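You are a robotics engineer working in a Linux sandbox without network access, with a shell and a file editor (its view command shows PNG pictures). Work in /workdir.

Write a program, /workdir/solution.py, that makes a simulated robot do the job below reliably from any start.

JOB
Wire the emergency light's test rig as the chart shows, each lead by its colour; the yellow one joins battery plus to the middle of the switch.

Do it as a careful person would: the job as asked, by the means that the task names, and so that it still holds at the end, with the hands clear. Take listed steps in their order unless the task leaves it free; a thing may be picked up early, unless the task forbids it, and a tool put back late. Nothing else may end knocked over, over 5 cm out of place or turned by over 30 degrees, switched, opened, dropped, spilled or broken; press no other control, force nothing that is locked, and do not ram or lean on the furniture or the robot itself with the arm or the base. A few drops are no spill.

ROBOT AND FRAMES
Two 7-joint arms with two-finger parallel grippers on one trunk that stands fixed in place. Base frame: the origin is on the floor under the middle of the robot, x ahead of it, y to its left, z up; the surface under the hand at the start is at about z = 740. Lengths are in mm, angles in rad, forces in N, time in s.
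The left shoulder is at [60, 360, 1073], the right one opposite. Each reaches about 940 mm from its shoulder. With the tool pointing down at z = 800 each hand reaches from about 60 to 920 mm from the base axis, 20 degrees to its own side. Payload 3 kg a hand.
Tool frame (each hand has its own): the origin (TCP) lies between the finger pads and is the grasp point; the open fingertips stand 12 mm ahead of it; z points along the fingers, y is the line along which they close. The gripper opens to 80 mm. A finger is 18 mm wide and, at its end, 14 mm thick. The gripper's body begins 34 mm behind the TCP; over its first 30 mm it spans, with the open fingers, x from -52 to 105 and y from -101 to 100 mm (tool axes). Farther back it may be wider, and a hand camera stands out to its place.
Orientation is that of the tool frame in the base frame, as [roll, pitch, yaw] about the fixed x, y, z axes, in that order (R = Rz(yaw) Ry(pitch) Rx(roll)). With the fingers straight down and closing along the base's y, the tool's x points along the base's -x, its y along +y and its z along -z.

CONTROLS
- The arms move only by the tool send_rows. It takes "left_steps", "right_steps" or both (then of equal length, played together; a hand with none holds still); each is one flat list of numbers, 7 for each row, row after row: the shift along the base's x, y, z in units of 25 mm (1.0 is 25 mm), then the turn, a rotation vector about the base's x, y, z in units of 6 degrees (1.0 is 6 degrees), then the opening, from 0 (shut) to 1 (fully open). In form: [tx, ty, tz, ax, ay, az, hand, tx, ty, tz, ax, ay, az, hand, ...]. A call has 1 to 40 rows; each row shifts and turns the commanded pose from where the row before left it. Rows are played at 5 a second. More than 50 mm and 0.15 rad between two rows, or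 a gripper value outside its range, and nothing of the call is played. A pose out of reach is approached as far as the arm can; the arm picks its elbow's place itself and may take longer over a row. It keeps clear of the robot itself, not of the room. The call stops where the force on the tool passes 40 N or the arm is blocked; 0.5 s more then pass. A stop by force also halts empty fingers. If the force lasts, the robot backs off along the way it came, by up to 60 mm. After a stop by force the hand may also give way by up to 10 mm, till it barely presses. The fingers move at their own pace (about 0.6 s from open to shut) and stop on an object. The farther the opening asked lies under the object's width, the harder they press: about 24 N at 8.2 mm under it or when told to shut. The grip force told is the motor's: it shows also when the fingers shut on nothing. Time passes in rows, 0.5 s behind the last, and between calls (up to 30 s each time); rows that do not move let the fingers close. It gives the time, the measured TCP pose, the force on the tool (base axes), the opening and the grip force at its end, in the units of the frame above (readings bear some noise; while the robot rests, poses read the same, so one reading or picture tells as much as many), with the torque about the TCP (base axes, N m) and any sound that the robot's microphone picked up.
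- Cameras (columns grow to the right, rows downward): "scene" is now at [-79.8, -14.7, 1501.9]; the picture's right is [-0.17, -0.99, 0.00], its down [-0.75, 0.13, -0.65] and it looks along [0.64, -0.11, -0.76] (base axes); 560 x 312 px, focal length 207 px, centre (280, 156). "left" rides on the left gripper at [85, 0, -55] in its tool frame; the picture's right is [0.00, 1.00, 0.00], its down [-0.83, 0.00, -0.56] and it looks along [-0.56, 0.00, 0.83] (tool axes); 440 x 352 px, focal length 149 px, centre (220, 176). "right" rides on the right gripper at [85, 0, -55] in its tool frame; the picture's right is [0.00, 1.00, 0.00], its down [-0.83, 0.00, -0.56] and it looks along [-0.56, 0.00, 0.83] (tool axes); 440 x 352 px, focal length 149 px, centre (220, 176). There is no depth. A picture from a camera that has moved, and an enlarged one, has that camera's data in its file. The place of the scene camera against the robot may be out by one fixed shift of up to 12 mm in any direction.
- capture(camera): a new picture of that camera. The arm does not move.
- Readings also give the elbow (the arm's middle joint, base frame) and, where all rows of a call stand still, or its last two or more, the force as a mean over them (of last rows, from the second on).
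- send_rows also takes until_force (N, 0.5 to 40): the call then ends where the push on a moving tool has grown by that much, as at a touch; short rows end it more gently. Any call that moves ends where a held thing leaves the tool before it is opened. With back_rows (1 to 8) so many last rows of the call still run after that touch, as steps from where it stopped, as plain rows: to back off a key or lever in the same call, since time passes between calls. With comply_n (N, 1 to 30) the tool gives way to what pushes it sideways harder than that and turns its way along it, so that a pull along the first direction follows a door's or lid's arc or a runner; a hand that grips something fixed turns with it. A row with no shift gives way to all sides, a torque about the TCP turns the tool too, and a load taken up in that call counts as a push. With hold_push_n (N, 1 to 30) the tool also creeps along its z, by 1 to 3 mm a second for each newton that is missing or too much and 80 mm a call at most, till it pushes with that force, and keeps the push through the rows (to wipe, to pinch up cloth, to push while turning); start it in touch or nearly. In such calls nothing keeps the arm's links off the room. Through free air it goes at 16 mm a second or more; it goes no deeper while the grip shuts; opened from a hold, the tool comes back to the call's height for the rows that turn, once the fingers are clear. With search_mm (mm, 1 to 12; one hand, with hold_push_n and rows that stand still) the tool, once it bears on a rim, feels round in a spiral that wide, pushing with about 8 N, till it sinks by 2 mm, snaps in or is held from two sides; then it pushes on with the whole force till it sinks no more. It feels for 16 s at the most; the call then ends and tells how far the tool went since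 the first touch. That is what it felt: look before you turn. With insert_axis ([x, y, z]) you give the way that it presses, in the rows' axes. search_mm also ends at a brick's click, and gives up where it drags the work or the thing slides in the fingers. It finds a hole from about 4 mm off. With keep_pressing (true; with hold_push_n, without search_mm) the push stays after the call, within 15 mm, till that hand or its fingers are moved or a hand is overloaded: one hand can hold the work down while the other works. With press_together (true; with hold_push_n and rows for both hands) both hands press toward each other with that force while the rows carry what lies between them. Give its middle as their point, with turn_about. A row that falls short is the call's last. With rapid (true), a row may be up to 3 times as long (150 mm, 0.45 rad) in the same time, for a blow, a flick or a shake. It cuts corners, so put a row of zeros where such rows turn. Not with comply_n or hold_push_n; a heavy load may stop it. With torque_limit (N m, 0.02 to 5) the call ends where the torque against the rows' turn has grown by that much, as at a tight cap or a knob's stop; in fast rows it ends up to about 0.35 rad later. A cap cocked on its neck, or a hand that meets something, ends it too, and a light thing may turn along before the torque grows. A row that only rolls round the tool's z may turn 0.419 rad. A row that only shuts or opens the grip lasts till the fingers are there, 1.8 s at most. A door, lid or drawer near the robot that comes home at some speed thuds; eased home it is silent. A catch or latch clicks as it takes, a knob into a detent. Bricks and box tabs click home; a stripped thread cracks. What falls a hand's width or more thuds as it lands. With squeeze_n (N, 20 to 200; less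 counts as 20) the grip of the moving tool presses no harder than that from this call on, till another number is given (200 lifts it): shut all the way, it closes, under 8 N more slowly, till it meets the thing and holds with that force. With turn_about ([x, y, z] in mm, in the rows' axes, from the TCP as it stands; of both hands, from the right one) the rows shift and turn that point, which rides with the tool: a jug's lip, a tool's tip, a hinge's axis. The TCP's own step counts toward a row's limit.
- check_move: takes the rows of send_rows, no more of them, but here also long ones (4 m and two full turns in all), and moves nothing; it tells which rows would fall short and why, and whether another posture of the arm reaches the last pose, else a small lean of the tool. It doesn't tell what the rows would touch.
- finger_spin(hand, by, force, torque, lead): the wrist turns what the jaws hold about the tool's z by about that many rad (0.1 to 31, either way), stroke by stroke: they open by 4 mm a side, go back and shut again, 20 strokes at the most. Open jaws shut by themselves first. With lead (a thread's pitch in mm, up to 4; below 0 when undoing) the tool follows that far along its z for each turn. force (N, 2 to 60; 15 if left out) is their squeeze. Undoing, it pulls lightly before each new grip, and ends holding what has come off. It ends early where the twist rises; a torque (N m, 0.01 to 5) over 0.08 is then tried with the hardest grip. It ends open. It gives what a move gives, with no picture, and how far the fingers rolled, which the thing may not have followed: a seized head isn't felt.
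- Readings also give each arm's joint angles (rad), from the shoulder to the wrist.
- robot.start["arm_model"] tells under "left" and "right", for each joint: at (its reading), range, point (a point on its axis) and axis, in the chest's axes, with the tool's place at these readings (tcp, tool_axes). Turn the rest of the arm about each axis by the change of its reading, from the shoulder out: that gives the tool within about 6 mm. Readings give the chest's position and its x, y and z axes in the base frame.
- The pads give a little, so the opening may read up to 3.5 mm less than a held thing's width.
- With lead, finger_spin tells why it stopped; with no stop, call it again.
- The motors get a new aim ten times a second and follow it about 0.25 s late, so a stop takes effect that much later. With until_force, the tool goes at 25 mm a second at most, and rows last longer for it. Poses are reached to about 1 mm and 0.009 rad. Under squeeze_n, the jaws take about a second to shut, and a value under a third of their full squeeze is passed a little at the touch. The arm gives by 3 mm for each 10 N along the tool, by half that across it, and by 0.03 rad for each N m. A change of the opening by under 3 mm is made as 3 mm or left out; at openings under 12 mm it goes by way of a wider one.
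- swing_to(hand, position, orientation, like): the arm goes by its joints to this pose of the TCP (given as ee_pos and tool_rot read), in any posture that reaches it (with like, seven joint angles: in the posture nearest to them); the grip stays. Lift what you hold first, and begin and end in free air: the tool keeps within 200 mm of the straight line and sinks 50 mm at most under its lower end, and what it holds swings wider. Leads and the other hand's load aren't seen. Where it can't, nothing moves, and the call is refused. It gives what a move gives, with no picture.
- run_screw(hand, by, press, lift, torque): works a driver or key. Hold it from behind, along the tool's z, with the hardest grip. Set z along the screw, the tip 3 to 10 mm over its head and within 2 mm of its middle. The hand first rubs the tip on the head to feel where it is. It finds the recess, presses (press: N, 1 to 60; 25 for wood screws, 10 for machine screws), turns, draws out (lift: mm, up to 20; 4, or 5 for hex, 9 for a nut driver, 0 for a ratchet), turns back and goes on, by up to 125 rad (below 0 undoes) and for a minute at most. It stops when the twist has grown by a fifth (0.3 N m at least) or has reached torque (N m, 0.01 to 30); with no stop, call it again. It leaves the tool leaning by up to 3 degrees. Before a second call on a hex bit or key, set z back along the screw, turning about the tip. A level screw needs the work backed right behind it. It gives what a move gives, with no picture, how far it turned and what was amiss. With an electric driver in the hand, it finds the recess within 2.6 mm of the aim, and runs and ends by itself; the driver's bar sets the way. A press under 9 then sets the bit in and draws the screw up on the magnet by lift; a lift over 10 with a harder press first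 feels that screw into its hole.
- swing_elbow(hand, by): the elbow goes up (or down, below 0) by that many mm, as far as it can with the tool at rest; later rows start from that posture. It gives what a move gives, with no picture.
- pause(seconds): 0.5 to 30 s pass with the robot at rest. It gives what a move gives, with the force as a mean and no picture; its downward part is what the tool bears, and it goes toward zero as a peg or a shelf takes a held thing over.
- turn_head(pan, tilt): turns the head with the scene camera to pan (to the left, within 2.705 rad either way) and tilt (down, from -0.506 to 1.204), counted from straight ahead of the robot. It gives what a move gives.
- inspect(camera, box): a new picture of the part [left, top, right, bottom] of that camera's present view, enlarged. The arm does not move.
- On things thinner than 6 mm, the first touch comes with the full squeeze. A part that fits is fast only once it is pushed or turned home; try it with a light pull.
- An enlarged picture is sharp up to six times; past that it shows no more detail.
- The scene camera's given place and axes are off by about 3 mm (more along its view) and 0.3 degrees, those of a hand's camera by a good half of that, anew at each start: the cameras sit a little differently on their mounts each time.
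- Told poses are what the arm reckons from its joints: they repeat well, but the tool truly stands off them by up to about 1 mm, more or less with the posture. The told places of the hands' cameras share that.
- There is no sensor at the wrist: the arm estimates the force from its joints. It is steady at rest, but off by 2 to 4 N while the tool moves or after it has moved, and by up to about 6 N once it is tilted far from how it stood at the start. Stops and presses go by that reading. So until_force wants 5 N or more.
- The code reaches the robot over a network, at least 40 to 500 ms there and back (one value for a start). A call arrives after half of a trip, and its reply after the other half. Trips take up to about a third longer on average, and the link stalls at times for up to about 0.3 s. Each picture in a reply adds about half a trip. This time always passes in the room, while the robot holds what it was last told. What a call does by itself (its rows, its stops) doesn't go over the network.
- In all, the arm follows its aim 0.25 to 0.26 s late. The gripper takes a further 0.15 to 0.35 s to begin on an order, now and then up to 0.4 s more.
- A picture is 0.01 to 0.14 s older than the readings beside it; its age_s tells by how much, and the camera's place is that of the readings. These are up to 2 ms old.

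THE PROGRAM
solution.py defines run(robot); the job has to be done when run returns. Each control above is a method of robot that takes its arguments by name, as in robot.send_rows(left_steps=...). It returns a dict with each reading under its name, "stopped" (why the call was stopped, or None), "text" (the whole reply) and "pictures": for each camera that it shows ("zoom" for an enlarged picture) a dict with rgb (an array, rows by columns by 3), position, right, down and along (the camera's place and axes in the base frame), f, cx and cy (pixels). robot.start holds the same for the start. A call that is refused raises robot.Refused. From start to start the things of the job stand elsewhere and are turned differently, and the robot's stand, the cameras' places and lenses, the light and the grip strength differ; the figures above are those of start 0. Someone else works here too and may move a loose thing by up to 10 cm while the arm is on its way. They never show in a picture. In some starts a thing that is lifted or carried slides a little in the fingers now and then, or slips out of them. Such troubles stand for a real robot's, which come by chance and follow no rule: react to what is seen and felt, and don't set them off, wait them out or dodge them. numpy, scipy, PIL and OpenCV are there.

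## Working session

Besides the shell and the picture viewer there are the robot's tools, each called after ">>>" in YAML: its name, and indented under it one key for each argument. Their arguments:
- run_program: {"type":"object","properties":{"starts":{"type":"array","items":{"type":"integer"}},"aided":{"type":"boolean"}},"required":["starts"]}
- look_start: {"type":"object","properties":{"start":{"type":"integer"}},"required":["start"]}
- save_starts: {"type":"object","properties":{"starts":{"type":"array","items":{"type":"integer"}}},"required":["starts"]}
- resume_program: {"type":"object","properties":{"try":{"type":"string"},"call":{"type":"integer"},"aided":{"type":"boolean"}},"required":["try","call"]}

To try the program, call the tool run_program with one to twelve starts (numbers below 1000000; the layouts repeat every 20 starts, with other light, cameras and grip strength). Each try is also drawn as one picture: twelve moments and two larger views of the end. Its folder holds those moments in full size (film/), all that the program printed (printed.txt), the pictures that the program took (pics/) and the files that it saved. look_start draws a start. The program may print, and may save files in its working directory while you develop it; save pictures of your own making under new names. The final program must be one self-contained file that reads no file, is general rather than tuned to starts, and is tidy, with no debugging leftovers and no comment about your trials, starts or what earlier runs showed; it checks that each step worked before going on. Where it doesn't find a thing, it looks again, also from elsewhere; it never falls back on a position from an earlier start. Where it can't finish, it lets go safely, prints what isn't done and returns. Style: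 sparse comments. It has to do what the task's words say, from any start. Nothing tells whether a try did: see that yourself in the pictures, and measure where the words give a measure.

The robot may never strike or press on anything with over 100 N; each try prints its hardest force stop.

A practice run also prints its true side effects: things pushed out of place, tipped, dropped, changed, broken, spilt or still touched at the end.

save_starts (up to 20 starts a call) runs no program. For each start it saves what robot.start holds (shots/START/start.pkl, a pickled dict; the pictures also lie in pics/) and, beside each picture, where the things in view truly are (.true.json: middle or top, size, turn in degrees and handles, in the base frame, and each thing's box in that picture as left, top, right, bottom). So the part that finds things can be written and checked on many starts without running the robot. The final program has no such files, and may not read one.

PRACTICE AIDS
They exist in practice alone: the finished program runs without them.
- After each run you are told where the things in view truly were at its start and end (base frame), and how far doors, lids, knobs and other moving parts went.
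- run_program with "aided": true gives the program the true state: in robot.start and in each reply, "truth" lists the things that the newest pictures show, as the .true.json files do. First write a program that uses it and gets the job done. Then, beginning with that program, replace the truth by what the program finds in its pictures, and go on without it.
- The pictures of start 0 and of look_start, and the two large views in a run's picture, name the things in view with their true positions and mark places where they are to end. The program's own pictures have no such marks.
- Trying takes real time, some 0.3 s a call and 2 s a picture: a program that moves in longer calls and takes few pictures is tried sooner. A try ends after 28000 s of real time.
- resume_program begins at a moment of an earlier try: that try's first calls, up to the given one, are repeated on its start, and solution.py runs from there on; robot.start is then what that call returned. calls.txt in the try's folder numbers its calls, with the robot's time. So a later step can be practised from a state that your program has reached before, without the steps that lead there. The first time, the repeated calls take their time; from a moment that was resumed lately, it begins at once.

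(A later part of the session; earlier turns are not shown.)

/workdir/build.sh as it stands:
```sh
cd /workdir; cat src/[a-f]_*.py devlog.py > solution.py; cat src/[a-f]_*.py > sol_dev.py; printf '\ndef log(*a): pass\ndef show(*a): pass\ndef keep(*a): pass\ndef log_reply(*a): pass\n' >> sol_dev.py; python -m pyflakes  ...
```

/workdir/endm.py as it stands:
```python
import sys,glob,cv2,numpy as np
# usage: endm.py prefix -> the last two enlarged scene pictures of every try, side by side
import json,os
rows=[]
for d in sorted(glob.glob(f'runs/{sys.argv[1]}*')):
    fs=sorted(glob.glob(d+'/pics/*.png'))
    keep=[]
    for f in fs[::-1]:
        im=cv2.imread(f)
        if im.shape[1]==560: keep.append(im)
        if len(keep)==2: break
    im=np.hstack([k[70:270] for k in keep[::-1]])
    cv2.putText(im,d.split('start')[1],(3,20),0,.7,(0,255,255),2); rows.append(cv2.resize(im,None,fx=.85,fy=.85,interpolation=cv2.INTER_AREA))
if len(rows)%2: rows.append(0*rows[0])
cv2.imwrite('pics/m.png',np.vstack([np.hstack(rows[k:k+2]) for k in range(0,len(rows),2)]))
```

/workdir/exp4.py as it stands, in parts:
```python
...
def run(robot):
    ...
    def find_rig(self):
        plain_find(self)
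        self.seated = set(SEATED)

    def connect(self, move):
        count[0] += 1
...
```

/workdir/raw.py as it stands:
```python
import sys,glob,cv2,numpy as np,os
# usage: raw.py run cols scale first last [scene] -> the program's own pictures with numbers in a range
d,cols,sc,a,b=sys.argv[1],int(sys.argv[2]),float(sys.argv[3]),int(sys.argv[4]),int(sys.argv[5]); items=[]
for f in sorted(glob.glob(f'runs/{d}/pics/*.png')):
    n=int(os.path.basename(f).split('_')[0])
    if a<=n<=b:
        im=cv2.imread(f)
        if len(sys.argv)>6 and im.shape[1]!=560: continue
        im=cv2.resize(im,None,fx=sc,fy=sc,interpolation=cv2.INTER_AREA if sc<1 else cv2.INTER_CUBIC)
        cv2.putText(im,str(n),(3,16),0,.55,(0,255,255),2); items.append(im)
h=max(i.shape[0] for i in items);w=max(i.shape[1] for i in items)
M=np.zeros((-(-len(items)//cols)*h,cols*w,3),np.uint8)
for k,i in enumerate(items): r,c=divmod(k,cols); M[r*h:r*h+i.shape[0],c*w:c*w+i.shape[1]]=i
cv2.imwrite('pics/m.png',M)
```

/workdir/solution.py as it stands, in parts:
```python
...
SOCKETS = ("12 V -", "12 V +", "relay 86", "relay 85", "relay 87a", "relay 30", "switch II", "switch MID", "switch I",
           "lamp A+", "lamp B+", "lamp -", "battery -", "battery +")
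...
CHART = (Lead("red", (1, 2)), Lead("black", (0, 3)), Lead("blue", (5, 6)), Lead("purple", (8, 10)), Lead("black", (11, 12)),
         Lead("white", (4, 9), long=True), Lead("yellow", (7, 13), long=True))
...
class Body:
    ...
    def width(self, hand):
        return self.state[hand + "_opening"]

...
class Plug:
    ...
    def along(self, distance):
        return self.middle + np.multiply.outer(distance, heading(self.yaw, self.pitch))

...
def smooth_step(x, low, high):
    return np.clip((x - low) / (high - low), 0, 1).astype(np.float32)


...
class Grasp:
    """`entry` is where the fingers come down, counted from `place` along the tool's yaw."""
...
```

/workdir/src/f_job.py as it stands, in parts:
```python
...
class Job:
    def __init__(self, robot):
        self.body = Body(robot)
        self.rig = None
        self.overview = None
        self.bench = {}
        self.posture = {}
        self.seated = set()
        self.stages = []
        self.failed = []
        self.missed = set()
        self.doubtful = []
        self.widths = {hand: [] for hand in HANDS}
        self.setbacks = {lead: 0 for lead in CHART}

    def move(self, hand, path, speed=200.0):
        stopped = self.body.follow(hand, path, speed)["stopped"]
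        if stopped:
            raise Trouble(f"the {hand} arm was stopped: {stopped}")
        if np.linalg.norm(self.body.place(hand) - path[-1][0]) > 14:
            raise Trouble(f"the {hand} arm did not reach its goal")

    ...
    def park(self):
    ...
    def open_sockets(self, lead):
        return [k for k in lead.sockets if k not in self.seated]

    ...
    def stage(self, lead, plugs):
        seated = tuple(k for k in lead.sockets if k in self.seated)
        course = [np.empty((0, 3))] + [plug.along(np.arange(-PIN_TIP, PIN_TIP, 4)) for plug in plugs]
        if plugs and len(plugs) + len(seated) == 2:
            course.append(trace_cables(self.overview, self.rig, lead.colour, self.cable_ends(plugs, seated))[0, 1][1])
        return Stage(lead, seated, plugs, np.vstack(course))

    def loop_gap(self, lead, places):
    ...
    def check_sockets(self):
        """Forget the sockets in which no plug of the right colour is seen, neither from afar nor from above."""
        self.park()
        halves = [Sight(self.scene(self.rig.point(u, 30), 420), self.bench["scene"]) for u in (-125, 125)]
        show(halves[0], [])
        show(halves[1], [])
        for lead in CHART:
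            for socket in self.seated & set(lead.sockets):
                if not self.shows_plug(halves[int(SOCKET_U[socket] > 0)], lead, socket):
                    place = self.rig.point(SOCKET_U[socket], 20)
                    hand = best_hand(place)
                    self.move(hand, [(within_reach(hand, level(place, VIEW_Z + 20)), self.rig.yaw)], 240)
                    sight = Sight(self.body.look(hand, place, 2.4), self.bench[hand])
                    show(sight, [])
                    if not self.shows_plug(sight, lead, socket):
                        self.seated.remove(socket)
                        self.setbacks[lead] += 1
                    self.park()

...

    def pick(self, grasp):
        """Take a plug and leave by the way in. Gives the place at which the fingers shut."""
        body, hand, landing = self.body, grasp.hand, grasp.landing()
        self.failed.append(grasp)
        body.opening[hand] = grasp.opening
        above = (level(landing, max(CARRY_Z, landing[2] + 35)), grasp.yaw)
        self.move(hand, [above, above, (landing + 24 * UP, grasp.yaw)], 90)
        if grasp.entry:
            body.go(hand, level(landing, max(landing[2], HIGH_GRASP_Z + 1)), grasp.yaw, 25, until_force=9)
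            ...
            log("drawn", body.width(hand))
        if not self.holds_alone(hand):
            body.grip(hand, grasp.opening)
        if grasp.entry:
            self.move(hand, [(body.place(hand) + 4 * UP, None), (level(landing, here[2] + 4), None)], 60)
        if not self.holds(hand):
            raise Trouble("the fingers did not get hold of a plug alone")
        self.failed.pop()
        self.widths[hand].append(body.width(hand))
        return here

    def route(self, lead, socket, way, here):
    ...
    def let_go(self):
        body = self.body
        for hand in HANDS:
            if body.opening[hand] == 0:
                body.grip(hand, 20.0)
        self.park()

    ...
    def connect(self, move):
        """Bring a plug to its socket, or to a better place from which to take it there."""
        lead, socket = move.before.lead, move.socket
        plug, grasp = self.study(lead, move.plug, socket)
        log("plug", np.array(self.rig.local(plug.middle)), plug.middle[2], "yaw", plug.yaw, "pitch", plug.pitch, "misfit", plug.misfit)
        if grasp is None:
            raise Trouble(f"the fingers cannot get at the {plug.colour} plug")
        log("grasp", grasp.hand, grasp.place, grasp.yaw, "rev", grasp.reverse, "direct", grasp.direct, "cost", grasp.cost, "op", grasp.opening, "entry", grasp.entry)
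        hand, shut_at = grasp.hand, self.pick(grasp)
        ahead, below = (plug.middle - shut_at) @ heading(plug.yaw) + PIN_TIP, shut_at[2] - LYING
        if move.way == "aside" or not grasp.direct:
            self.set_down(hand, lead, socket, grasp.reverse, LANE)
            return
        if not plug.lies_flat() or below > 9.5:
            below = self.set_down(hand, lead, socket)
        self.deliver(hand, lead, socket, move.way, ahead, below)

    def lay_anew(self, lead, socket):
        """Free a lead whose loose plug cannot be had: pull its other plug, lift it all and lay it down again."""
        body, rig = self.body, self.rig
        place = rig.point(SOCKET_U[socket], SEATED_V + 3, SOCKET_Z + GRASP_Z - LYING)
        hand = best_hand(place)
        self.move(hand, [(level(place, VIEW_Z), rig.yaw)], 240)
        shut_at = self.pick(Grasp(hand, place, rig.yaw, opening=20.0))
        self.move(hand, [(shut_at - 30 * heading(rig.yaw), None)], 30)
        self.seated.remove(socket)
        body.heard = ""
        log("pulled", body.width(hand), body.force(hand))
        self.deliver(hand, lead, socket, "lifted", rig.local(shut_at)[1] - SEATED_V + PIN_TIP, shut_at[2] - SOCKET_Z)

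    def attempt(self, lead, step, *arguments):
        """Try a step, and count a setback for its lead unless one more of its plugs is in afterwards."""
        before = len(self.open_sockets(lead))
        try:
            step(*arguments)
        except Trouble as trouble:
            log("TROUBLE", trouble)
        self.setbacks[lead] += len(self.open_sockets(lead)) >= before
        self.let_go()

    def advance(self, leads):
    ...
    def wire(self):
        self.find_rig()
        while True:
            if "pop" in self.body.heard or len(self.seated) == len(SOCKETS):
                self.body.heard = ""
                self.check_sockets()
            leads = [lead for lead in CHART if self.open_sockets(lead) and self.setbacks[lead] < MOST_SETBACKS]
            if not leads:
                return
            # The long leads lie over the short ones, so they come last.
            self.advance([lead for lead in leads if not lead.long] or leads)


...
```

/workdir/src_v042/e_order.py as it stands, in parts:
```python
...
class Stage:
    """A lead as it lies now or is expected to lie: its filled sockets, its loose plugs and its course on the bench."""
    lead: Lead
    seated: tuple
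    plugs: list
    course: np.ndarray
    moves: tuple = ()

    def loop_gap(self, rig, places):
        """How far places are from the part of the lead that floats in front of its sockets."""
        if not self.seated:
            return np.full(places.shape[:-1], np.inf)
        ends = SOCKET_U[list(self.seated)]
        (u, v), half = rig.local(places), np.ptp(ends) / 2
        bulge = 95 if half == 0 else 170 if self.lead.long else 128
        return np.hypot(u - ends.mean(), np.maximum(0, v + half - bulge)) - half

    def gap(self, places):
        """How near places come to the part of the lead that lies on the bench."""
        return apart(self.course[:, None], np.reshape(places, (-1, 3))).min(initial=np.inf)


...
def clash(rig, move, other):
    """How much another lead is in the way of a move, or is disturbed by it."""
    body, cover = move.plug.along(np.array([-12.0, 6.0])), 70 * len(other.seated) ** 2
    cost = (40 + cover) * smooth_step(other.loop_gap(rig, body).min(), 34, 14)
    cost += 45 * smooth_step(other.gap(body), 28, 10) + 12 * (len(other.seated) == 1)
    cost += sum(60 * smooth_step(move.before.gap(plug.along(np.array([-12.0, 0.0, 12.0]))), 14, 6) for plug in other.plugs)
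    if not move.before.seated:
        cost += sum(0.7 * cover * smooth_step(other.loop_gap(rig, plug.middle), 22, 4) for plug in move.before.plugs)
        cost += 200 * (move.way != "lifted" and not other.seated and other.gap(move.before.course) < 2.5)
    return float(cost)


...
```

View /workdir/pics/m.png

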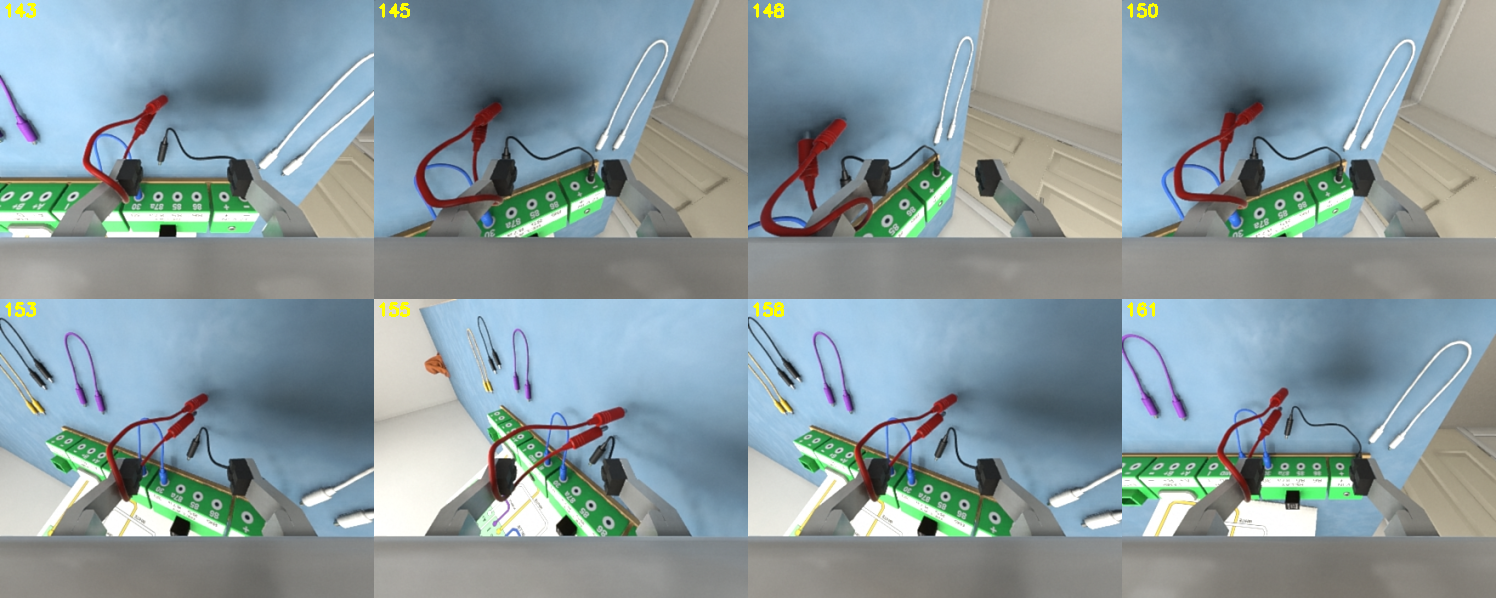

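```bash
cd /workdir && python - <<'E'
def edit(p, pairs):
    s=open(p).read()
    for a,b in pairs:
        assert s.count(a)==1,(p,a,s.count(a))
        s=s.replace(a,b)
    open(p,'w').write(s)
edit('src/e_order.py',[
('''    course: np.ndarray
    moves: tuple = ()
''','''    course: np.ndarray
    laid_at: float = np.inf
    moves: tuple = ()
'''),
('''    if not move.before.seated:
        cost += sum(0.7''','''    # Where two leads cross, the one that was laid later is on top and would be carried along.
    if other.laid_at > move.before.laid_at:
        cost += 250 * smooth_step(other.gap(move.before.course), 7, 3)
    if not move.before.seated:
        cost += sum(0.7'''),
])
edit('src/f_job.py',[
('''        self.setbacks = {lead: 0 for lead in CHART}
''','''        self.setbacks = {lead: 0 for lead in CHART}
        self.laid_at = {lead: 0.0 for lead in CHART}
'''),
('''        return Stage(lead, seated, plugs, np.vstack(course))
''','''        return Stage(lead, seated, plugs, np.vstack(course), self.laid_at[lead])
'''),
('''        hand, shut_at = grasp.hand, self.pick(grasp)
''','''        hand, shut_at = grasp.hand, self.pick(lead, grasp)
'''),
('''self.pick(Grasp(hand, place, rig.yaw, opening=20.0))''','''self.pick(lead, Grasp(hand, place, rig.yaw, opening=20.0))'''),
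('''    def pick(self, grasp):''','''    def pick(self, lead, grasp):'''),
('''        self.widths[hand].append(body.width(hand))
''','''        self.widths[hand].append(body.width(hand))
        self.laid_at[lead] = body.state["t"]
'''),
('''        self.setbacks[lead] += len(self.open_sockets(lead)) >= before
        self.let_go()
''','''        setback = len(self.open_sockets(lead)) >= before
        self.setbacks[lead] += setback
        self.let_go()
        if setback or "pop" in self.body.heard or len(self.seated) == len(SOCKETS):
            self.check_sockets()
'''),
('''            if "pop" in self.body.heard or len(self.seated) == len(SOCKETS):
                self.body.heard = ""
                self.check_sockets()
''',''),
('''neither from afar nor from above."""
        self.park()
''','''neither from afar nor from above."""
        self.body.heard = ""
'''),
])
E
sh mkexp.sh "[0,5,6]" 3; echo "LAID = {0: 50, 5: 90}" >> solution.py
python - <<'E'
p='/workdir/solution.py'; s=open(p).read()
s=s.replace("        self.seated = set(SEATED)\n","        self.seated = set(SEATED)\n        self.laid_at.update({lead: LAID[lead.sockets[0]] for lead in CHART if lead.sockets[0] in LAID})\n")
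open(p,'w').write(s)
E
head -30 t22.py; grep -l next_move t*.py
```

```text
import glob,cv2,numpy as np
rows=[]
for d in sorted(glob.glob('runs/027*')+glob.glob('runs/019*')+glob.glob('runs/017*')):
    L=open(d+'/log.txt').read().split('\n'); good=None
    for k,l in enumerate(L):
        if l.startswith('ring'): aim=L[k-1].split()[1]; 
        if l.startswith('=='): name=' '.join(l.split()[1:4])
        if l.startswith('push') and 'snap' in L[k-1]: good=aim
        if l.startswith('trouble the plug did not go'):
            after=L[k-1].split()[1]
            ims=[cv2.imread(f'{d}/{n}.jpg') for n in (good or aim,aim,after)]
            ims=[cv2.resize(i,None,fx=.62,fy=.62,interpolation=cv2.INTER_AREA) for i in ims]
            im=np.hstack(ims); cv2.putText(im,d[5:]+' '+name,(3,14),0,.5,(0,255,255),1); rows.append(im)
if len(rows)%2: rows.append(0*rows[0])
cv2.imwrite('pics/m.png',np.vstack([np.hstack(rows[k:k+2]) for k in range(0,len(rows),2)]))
t17.py
```

>>> resume_program:
  try: "043_start1000"
  call: 61

```text
start 1000: the program ran to its end; ended at 247 s after 77 calls; force stops 0; side effects: none; picture: runs/048_start1000/film.png
truly, at the start (base frame, mm): white patch lead middle [591.0, 301.0, 742.0]; white plug middle [699.0, 288.0, 746.0], turned -110.0 degrees; white plug middle [683.0, 242.0, 746.0], turned -110.0 degrees; red patch lead middle [514.0, 124.0, 743.0]; red plug middle [569.0, 175.0, 746.0], turned -65.0 degrees; red plug middle [589.0, 132.0, 746.0], turned -65.0 degrees; black patch lead middle [578.0, 101.0, 743.0]; black plug middle [659.0, 118.0, 746.0], turned -111.0 degrees; black plug middle [642.0, 73.0, 746.0], turned -111.0 degrees; blue patch lead middle [519.0, -36.0, 743.0]; blue plug middle [580.0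, 6.0, 746.0], turned -74.0 degrees; blue plug middle [593.0, -40.0, 746.0], turned -74.0 degrees; purple patch lead middle [550.0, -127.0, 743.0]; purple plug middle [623.0, -111.0, 746.0], turned -96.0 degrees; purple plug middle [618.0, -159.0, 746.0], turned -96.0 degrees; black patch lead middle [531.0, -303.0, 743.0]
truly, at the end (base frame, mm): white patch lead middle [591.0, 301.0, 742.0]; white plug middle [699.0, 288.0, 746.0], turned -110.0 degrees; white plug middle [683.0, 242.0, 746.0], turned -110.0 degrees; red patch lead middle [654.0, 152.0, 765.0]; red plug middle [723.0, 174.0, 776.0], turned -90.0 degrees; red plug middle [723.0, 128.0, 776.0], turned -90.0 degrees; black patch lead middle [656.0, 144.0, 760.0]; black plug middle [723.0, 206.0, 776.0], turned -90.0 degrees; black plug middle [723.0, 96.0, 776.0], turned -90.0 degrees; blue patch lead middle [653.0, 11.0, 770.0]; blue plug middle [723.0, 32.0, 776.0], turned -90.0 degrees; blue plug middle [723.0, -13.0, 776.0], turned -91.0 degrees; purple patch lead middle [550.0, -127.0, 743.0]; purple plug middle [623.0, -111.0, 746.0], turned -96.0 degrees; purple plug middle [618.0, -159.0, 746.0], turned -96.0 degrees; black patch lead middle [531.0, -303.0, 743.0]
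```

```bash
cd /workdir && grep -v "pic s\|^down\|^shut\|^ring" runs/048_start1000/log.txt; python seq.py 048_start1000 4 0.8 0 1000 all
```

```text
fits [738.44 -30.21 776.  ] {'scene': array([0., 0., 0.]), 'left': array([ 1.33,  1.12, -3.63]), 'right': array([-1.34, -0.69,  1.45])}
== 123.2 black 3 [-113.64  133.88] yaw -1.25 
plug [-115.28  130.93] 748.24 yaw -1.14 pitch -0.18 misfit 0.05
grasp left [606.82  88.38 755.78] -1.14 rev False direct True cost 36.43 op 24.0 entry 0
set down [-120.   85.] 7.9 [-5.3  3.3 12.7]
eased 8.1 [0.  0.8 0.7]
   * 157.5 snap None 
push [-126.52   18.45] 0.2 27.79 7.9 10.6 [-21.2   3.3   6.3]
== 163.5 red 1 [-204.13  171.51] yaw 0.41 LIFT
plug [-205.25  169.37] 746.06 yaw 0.4 pitch 0.01 misfit 0.02
grasp left [567.29 174.7  754.2 ] 0.4 rev False direct True cost 40.22 op 19.0 entry 0
   * 203.3 snap None 
push [-204.72   18.83] -0.2 27.91 8.5 10.4 [-19.8   3.    3.2]
== 209.6 red 2 [-123.53  197.88] yaw -2.08 
plug [-123.39  195.55] 746.91 yaw -2.09 pitch -0.01 misfit 0.01
grasp left [544.98  96.73 754.2 ] -2.09 rev False direct True cost 35.89 op 24.0 entry 0
   * 238.0 snap stopped in row 13 (left hand): the force on the tool changed by as much as was asked; the commanded pose now l 
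push [-158.52   19.4 ] -0.1 27.33 8.5 10.4 [-1.3  0.6 -1.2]
posture [ -74.9  519.  1325. ] [ -67.9  372.1 1373. ] [-69.0, 371.2, 1373.0]
== 246.3 purple 8 [ 82.35 114.78] yaw -0.1 
END 6 [0, 0, 0, 0, 0, 0, 0]
```

View /workdir/pics/m.png

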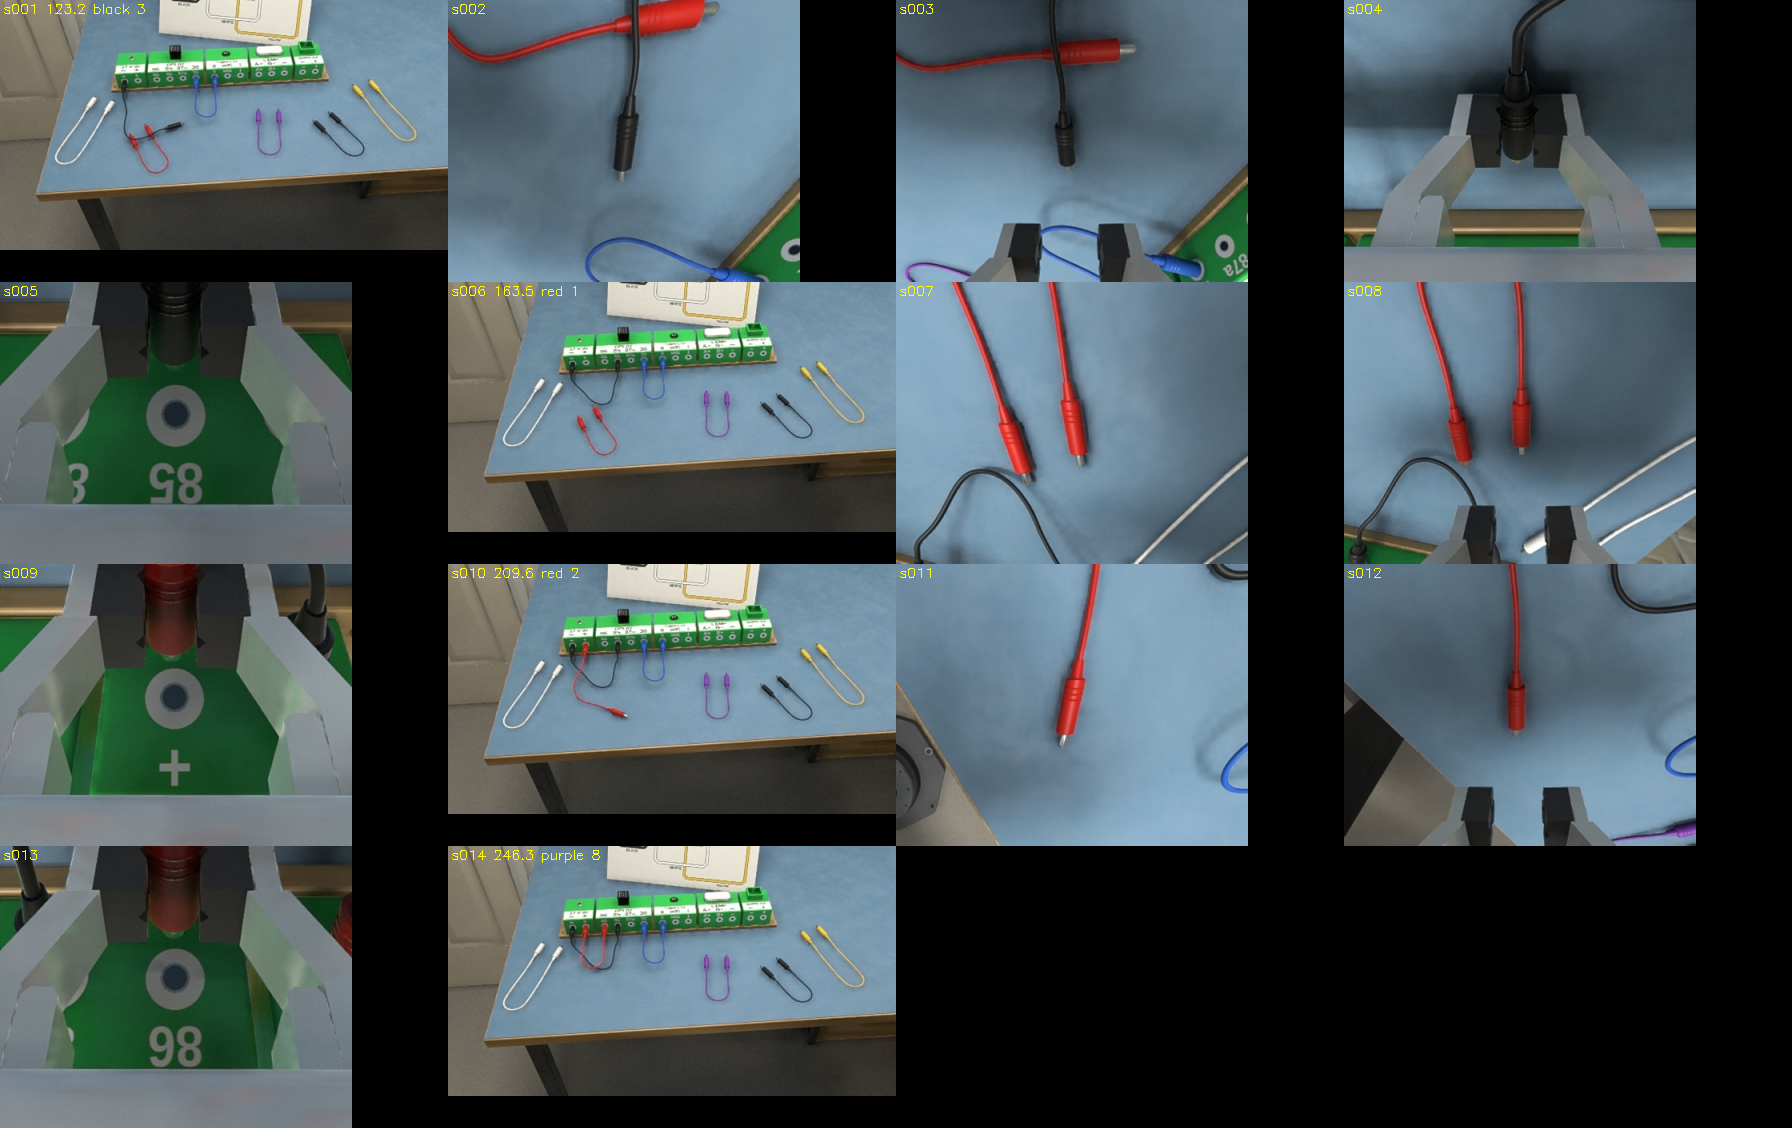

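```bash
cd /workdir && python endm.py 043; cp pics/m.png pics/m2.png; python raw.py 043_start8907 6 0.56 1 1000 scene
```

```text
(no output)
```

View /workdir/pics/m.png

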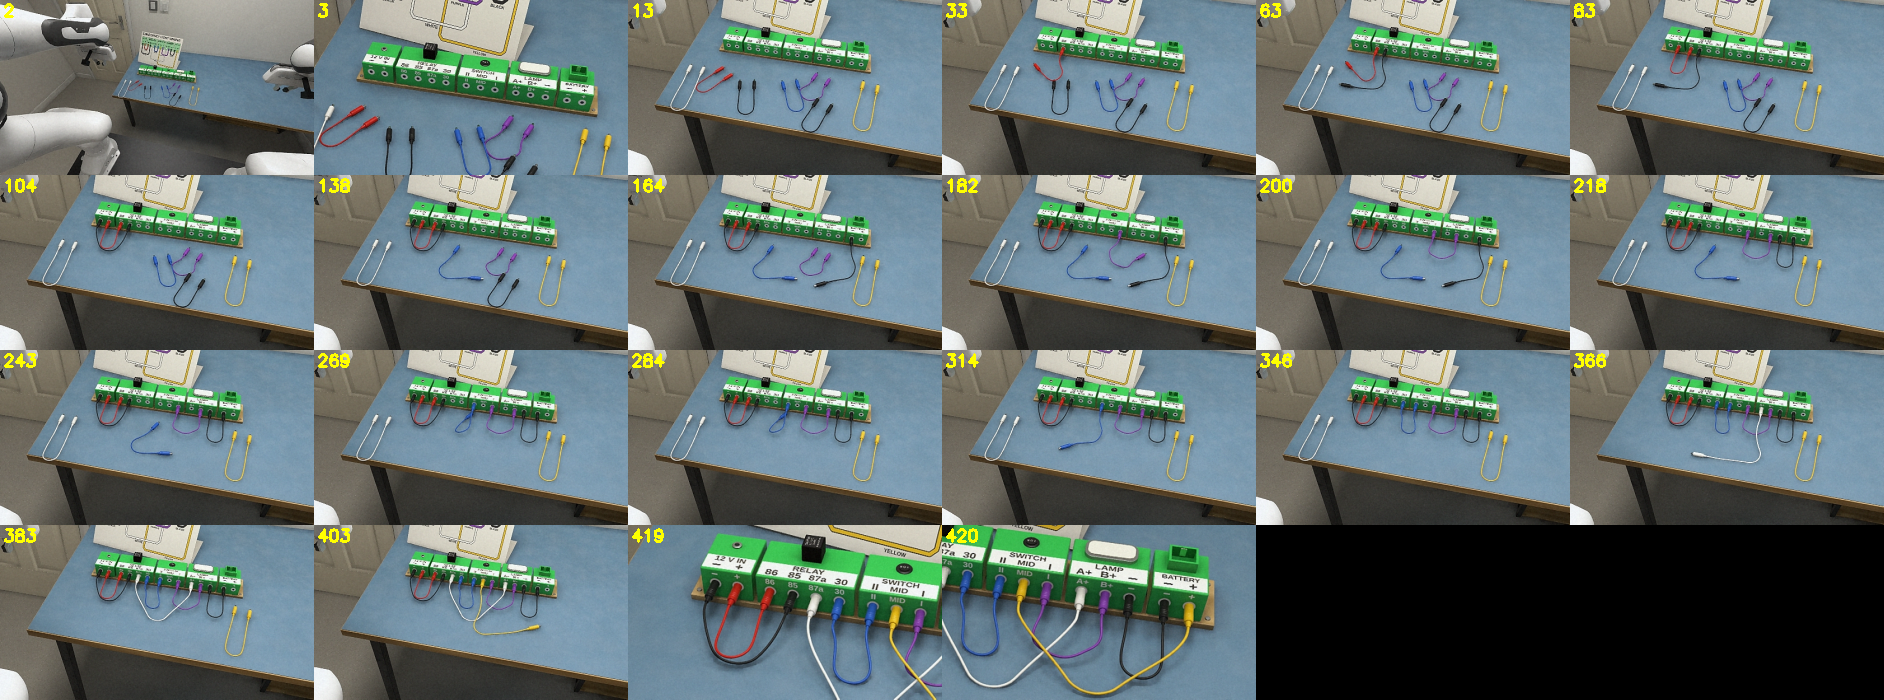

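View /workdir/pics/m2.png

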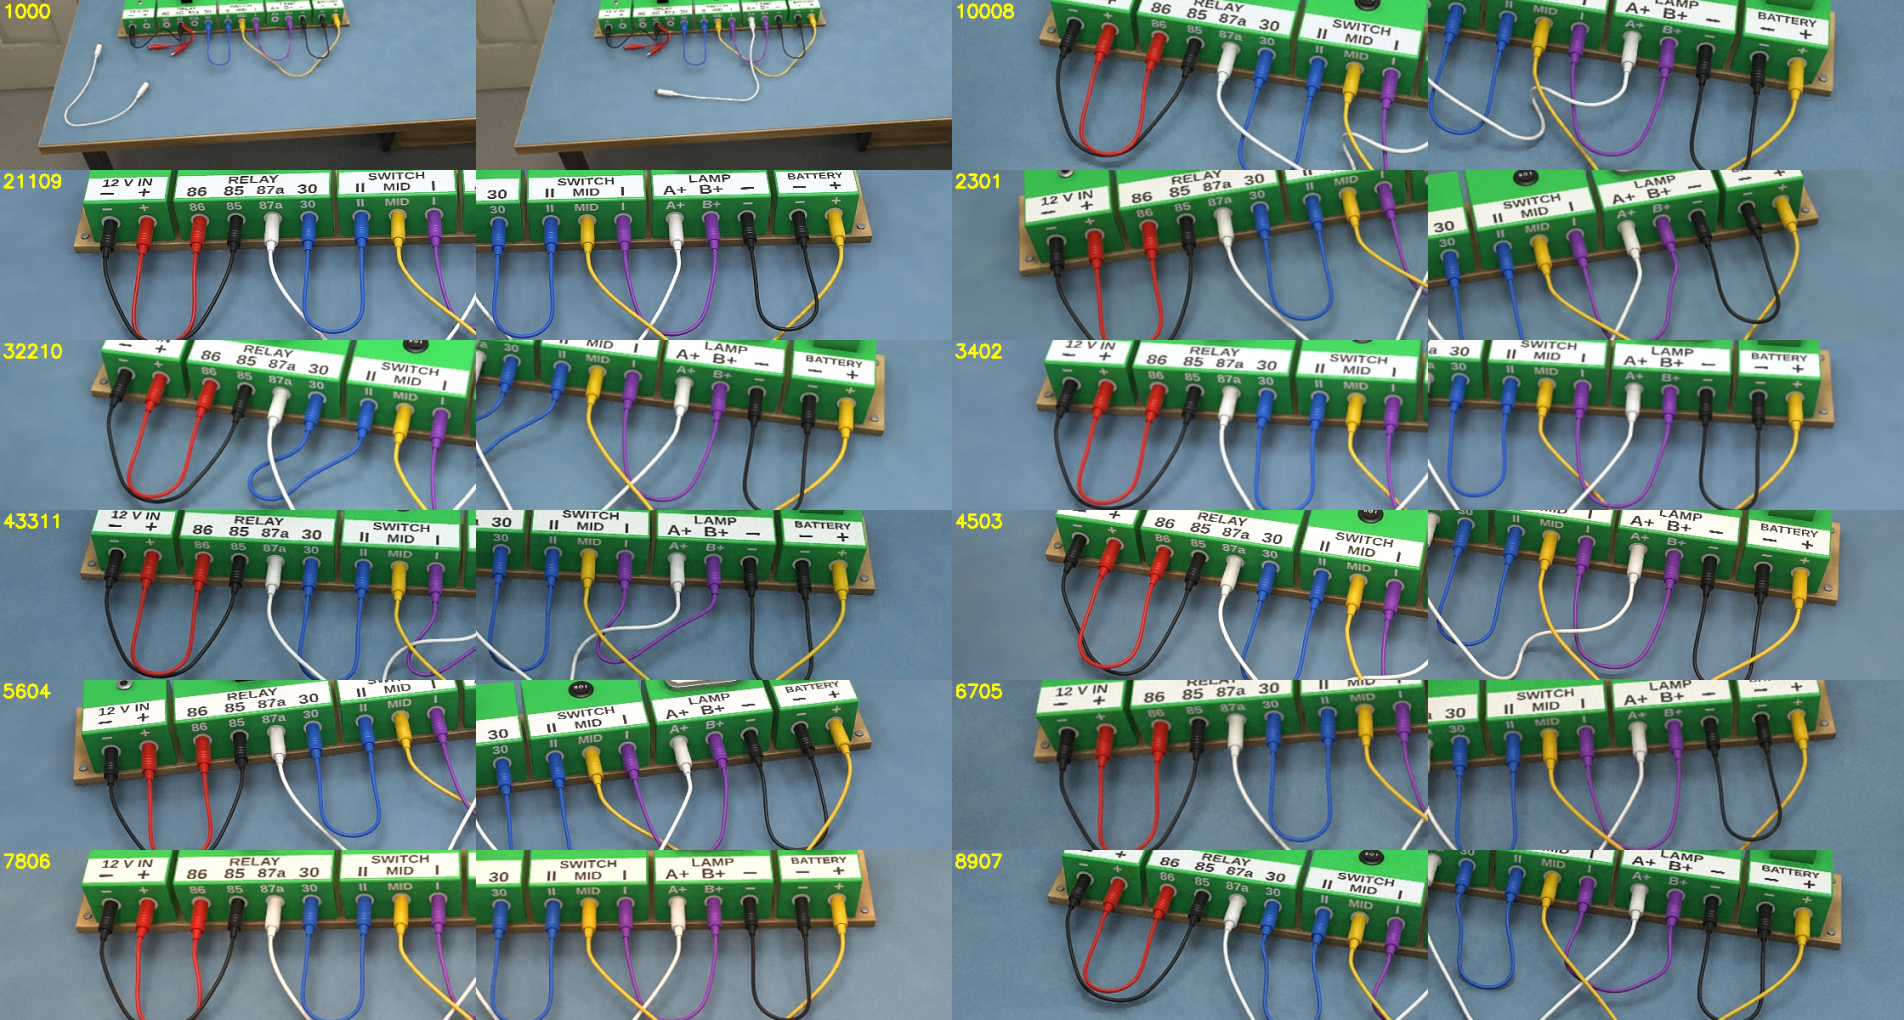

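```bash
cd /workdir && sh build.sh && python -c "import solution"
```

```text
(no output)
```

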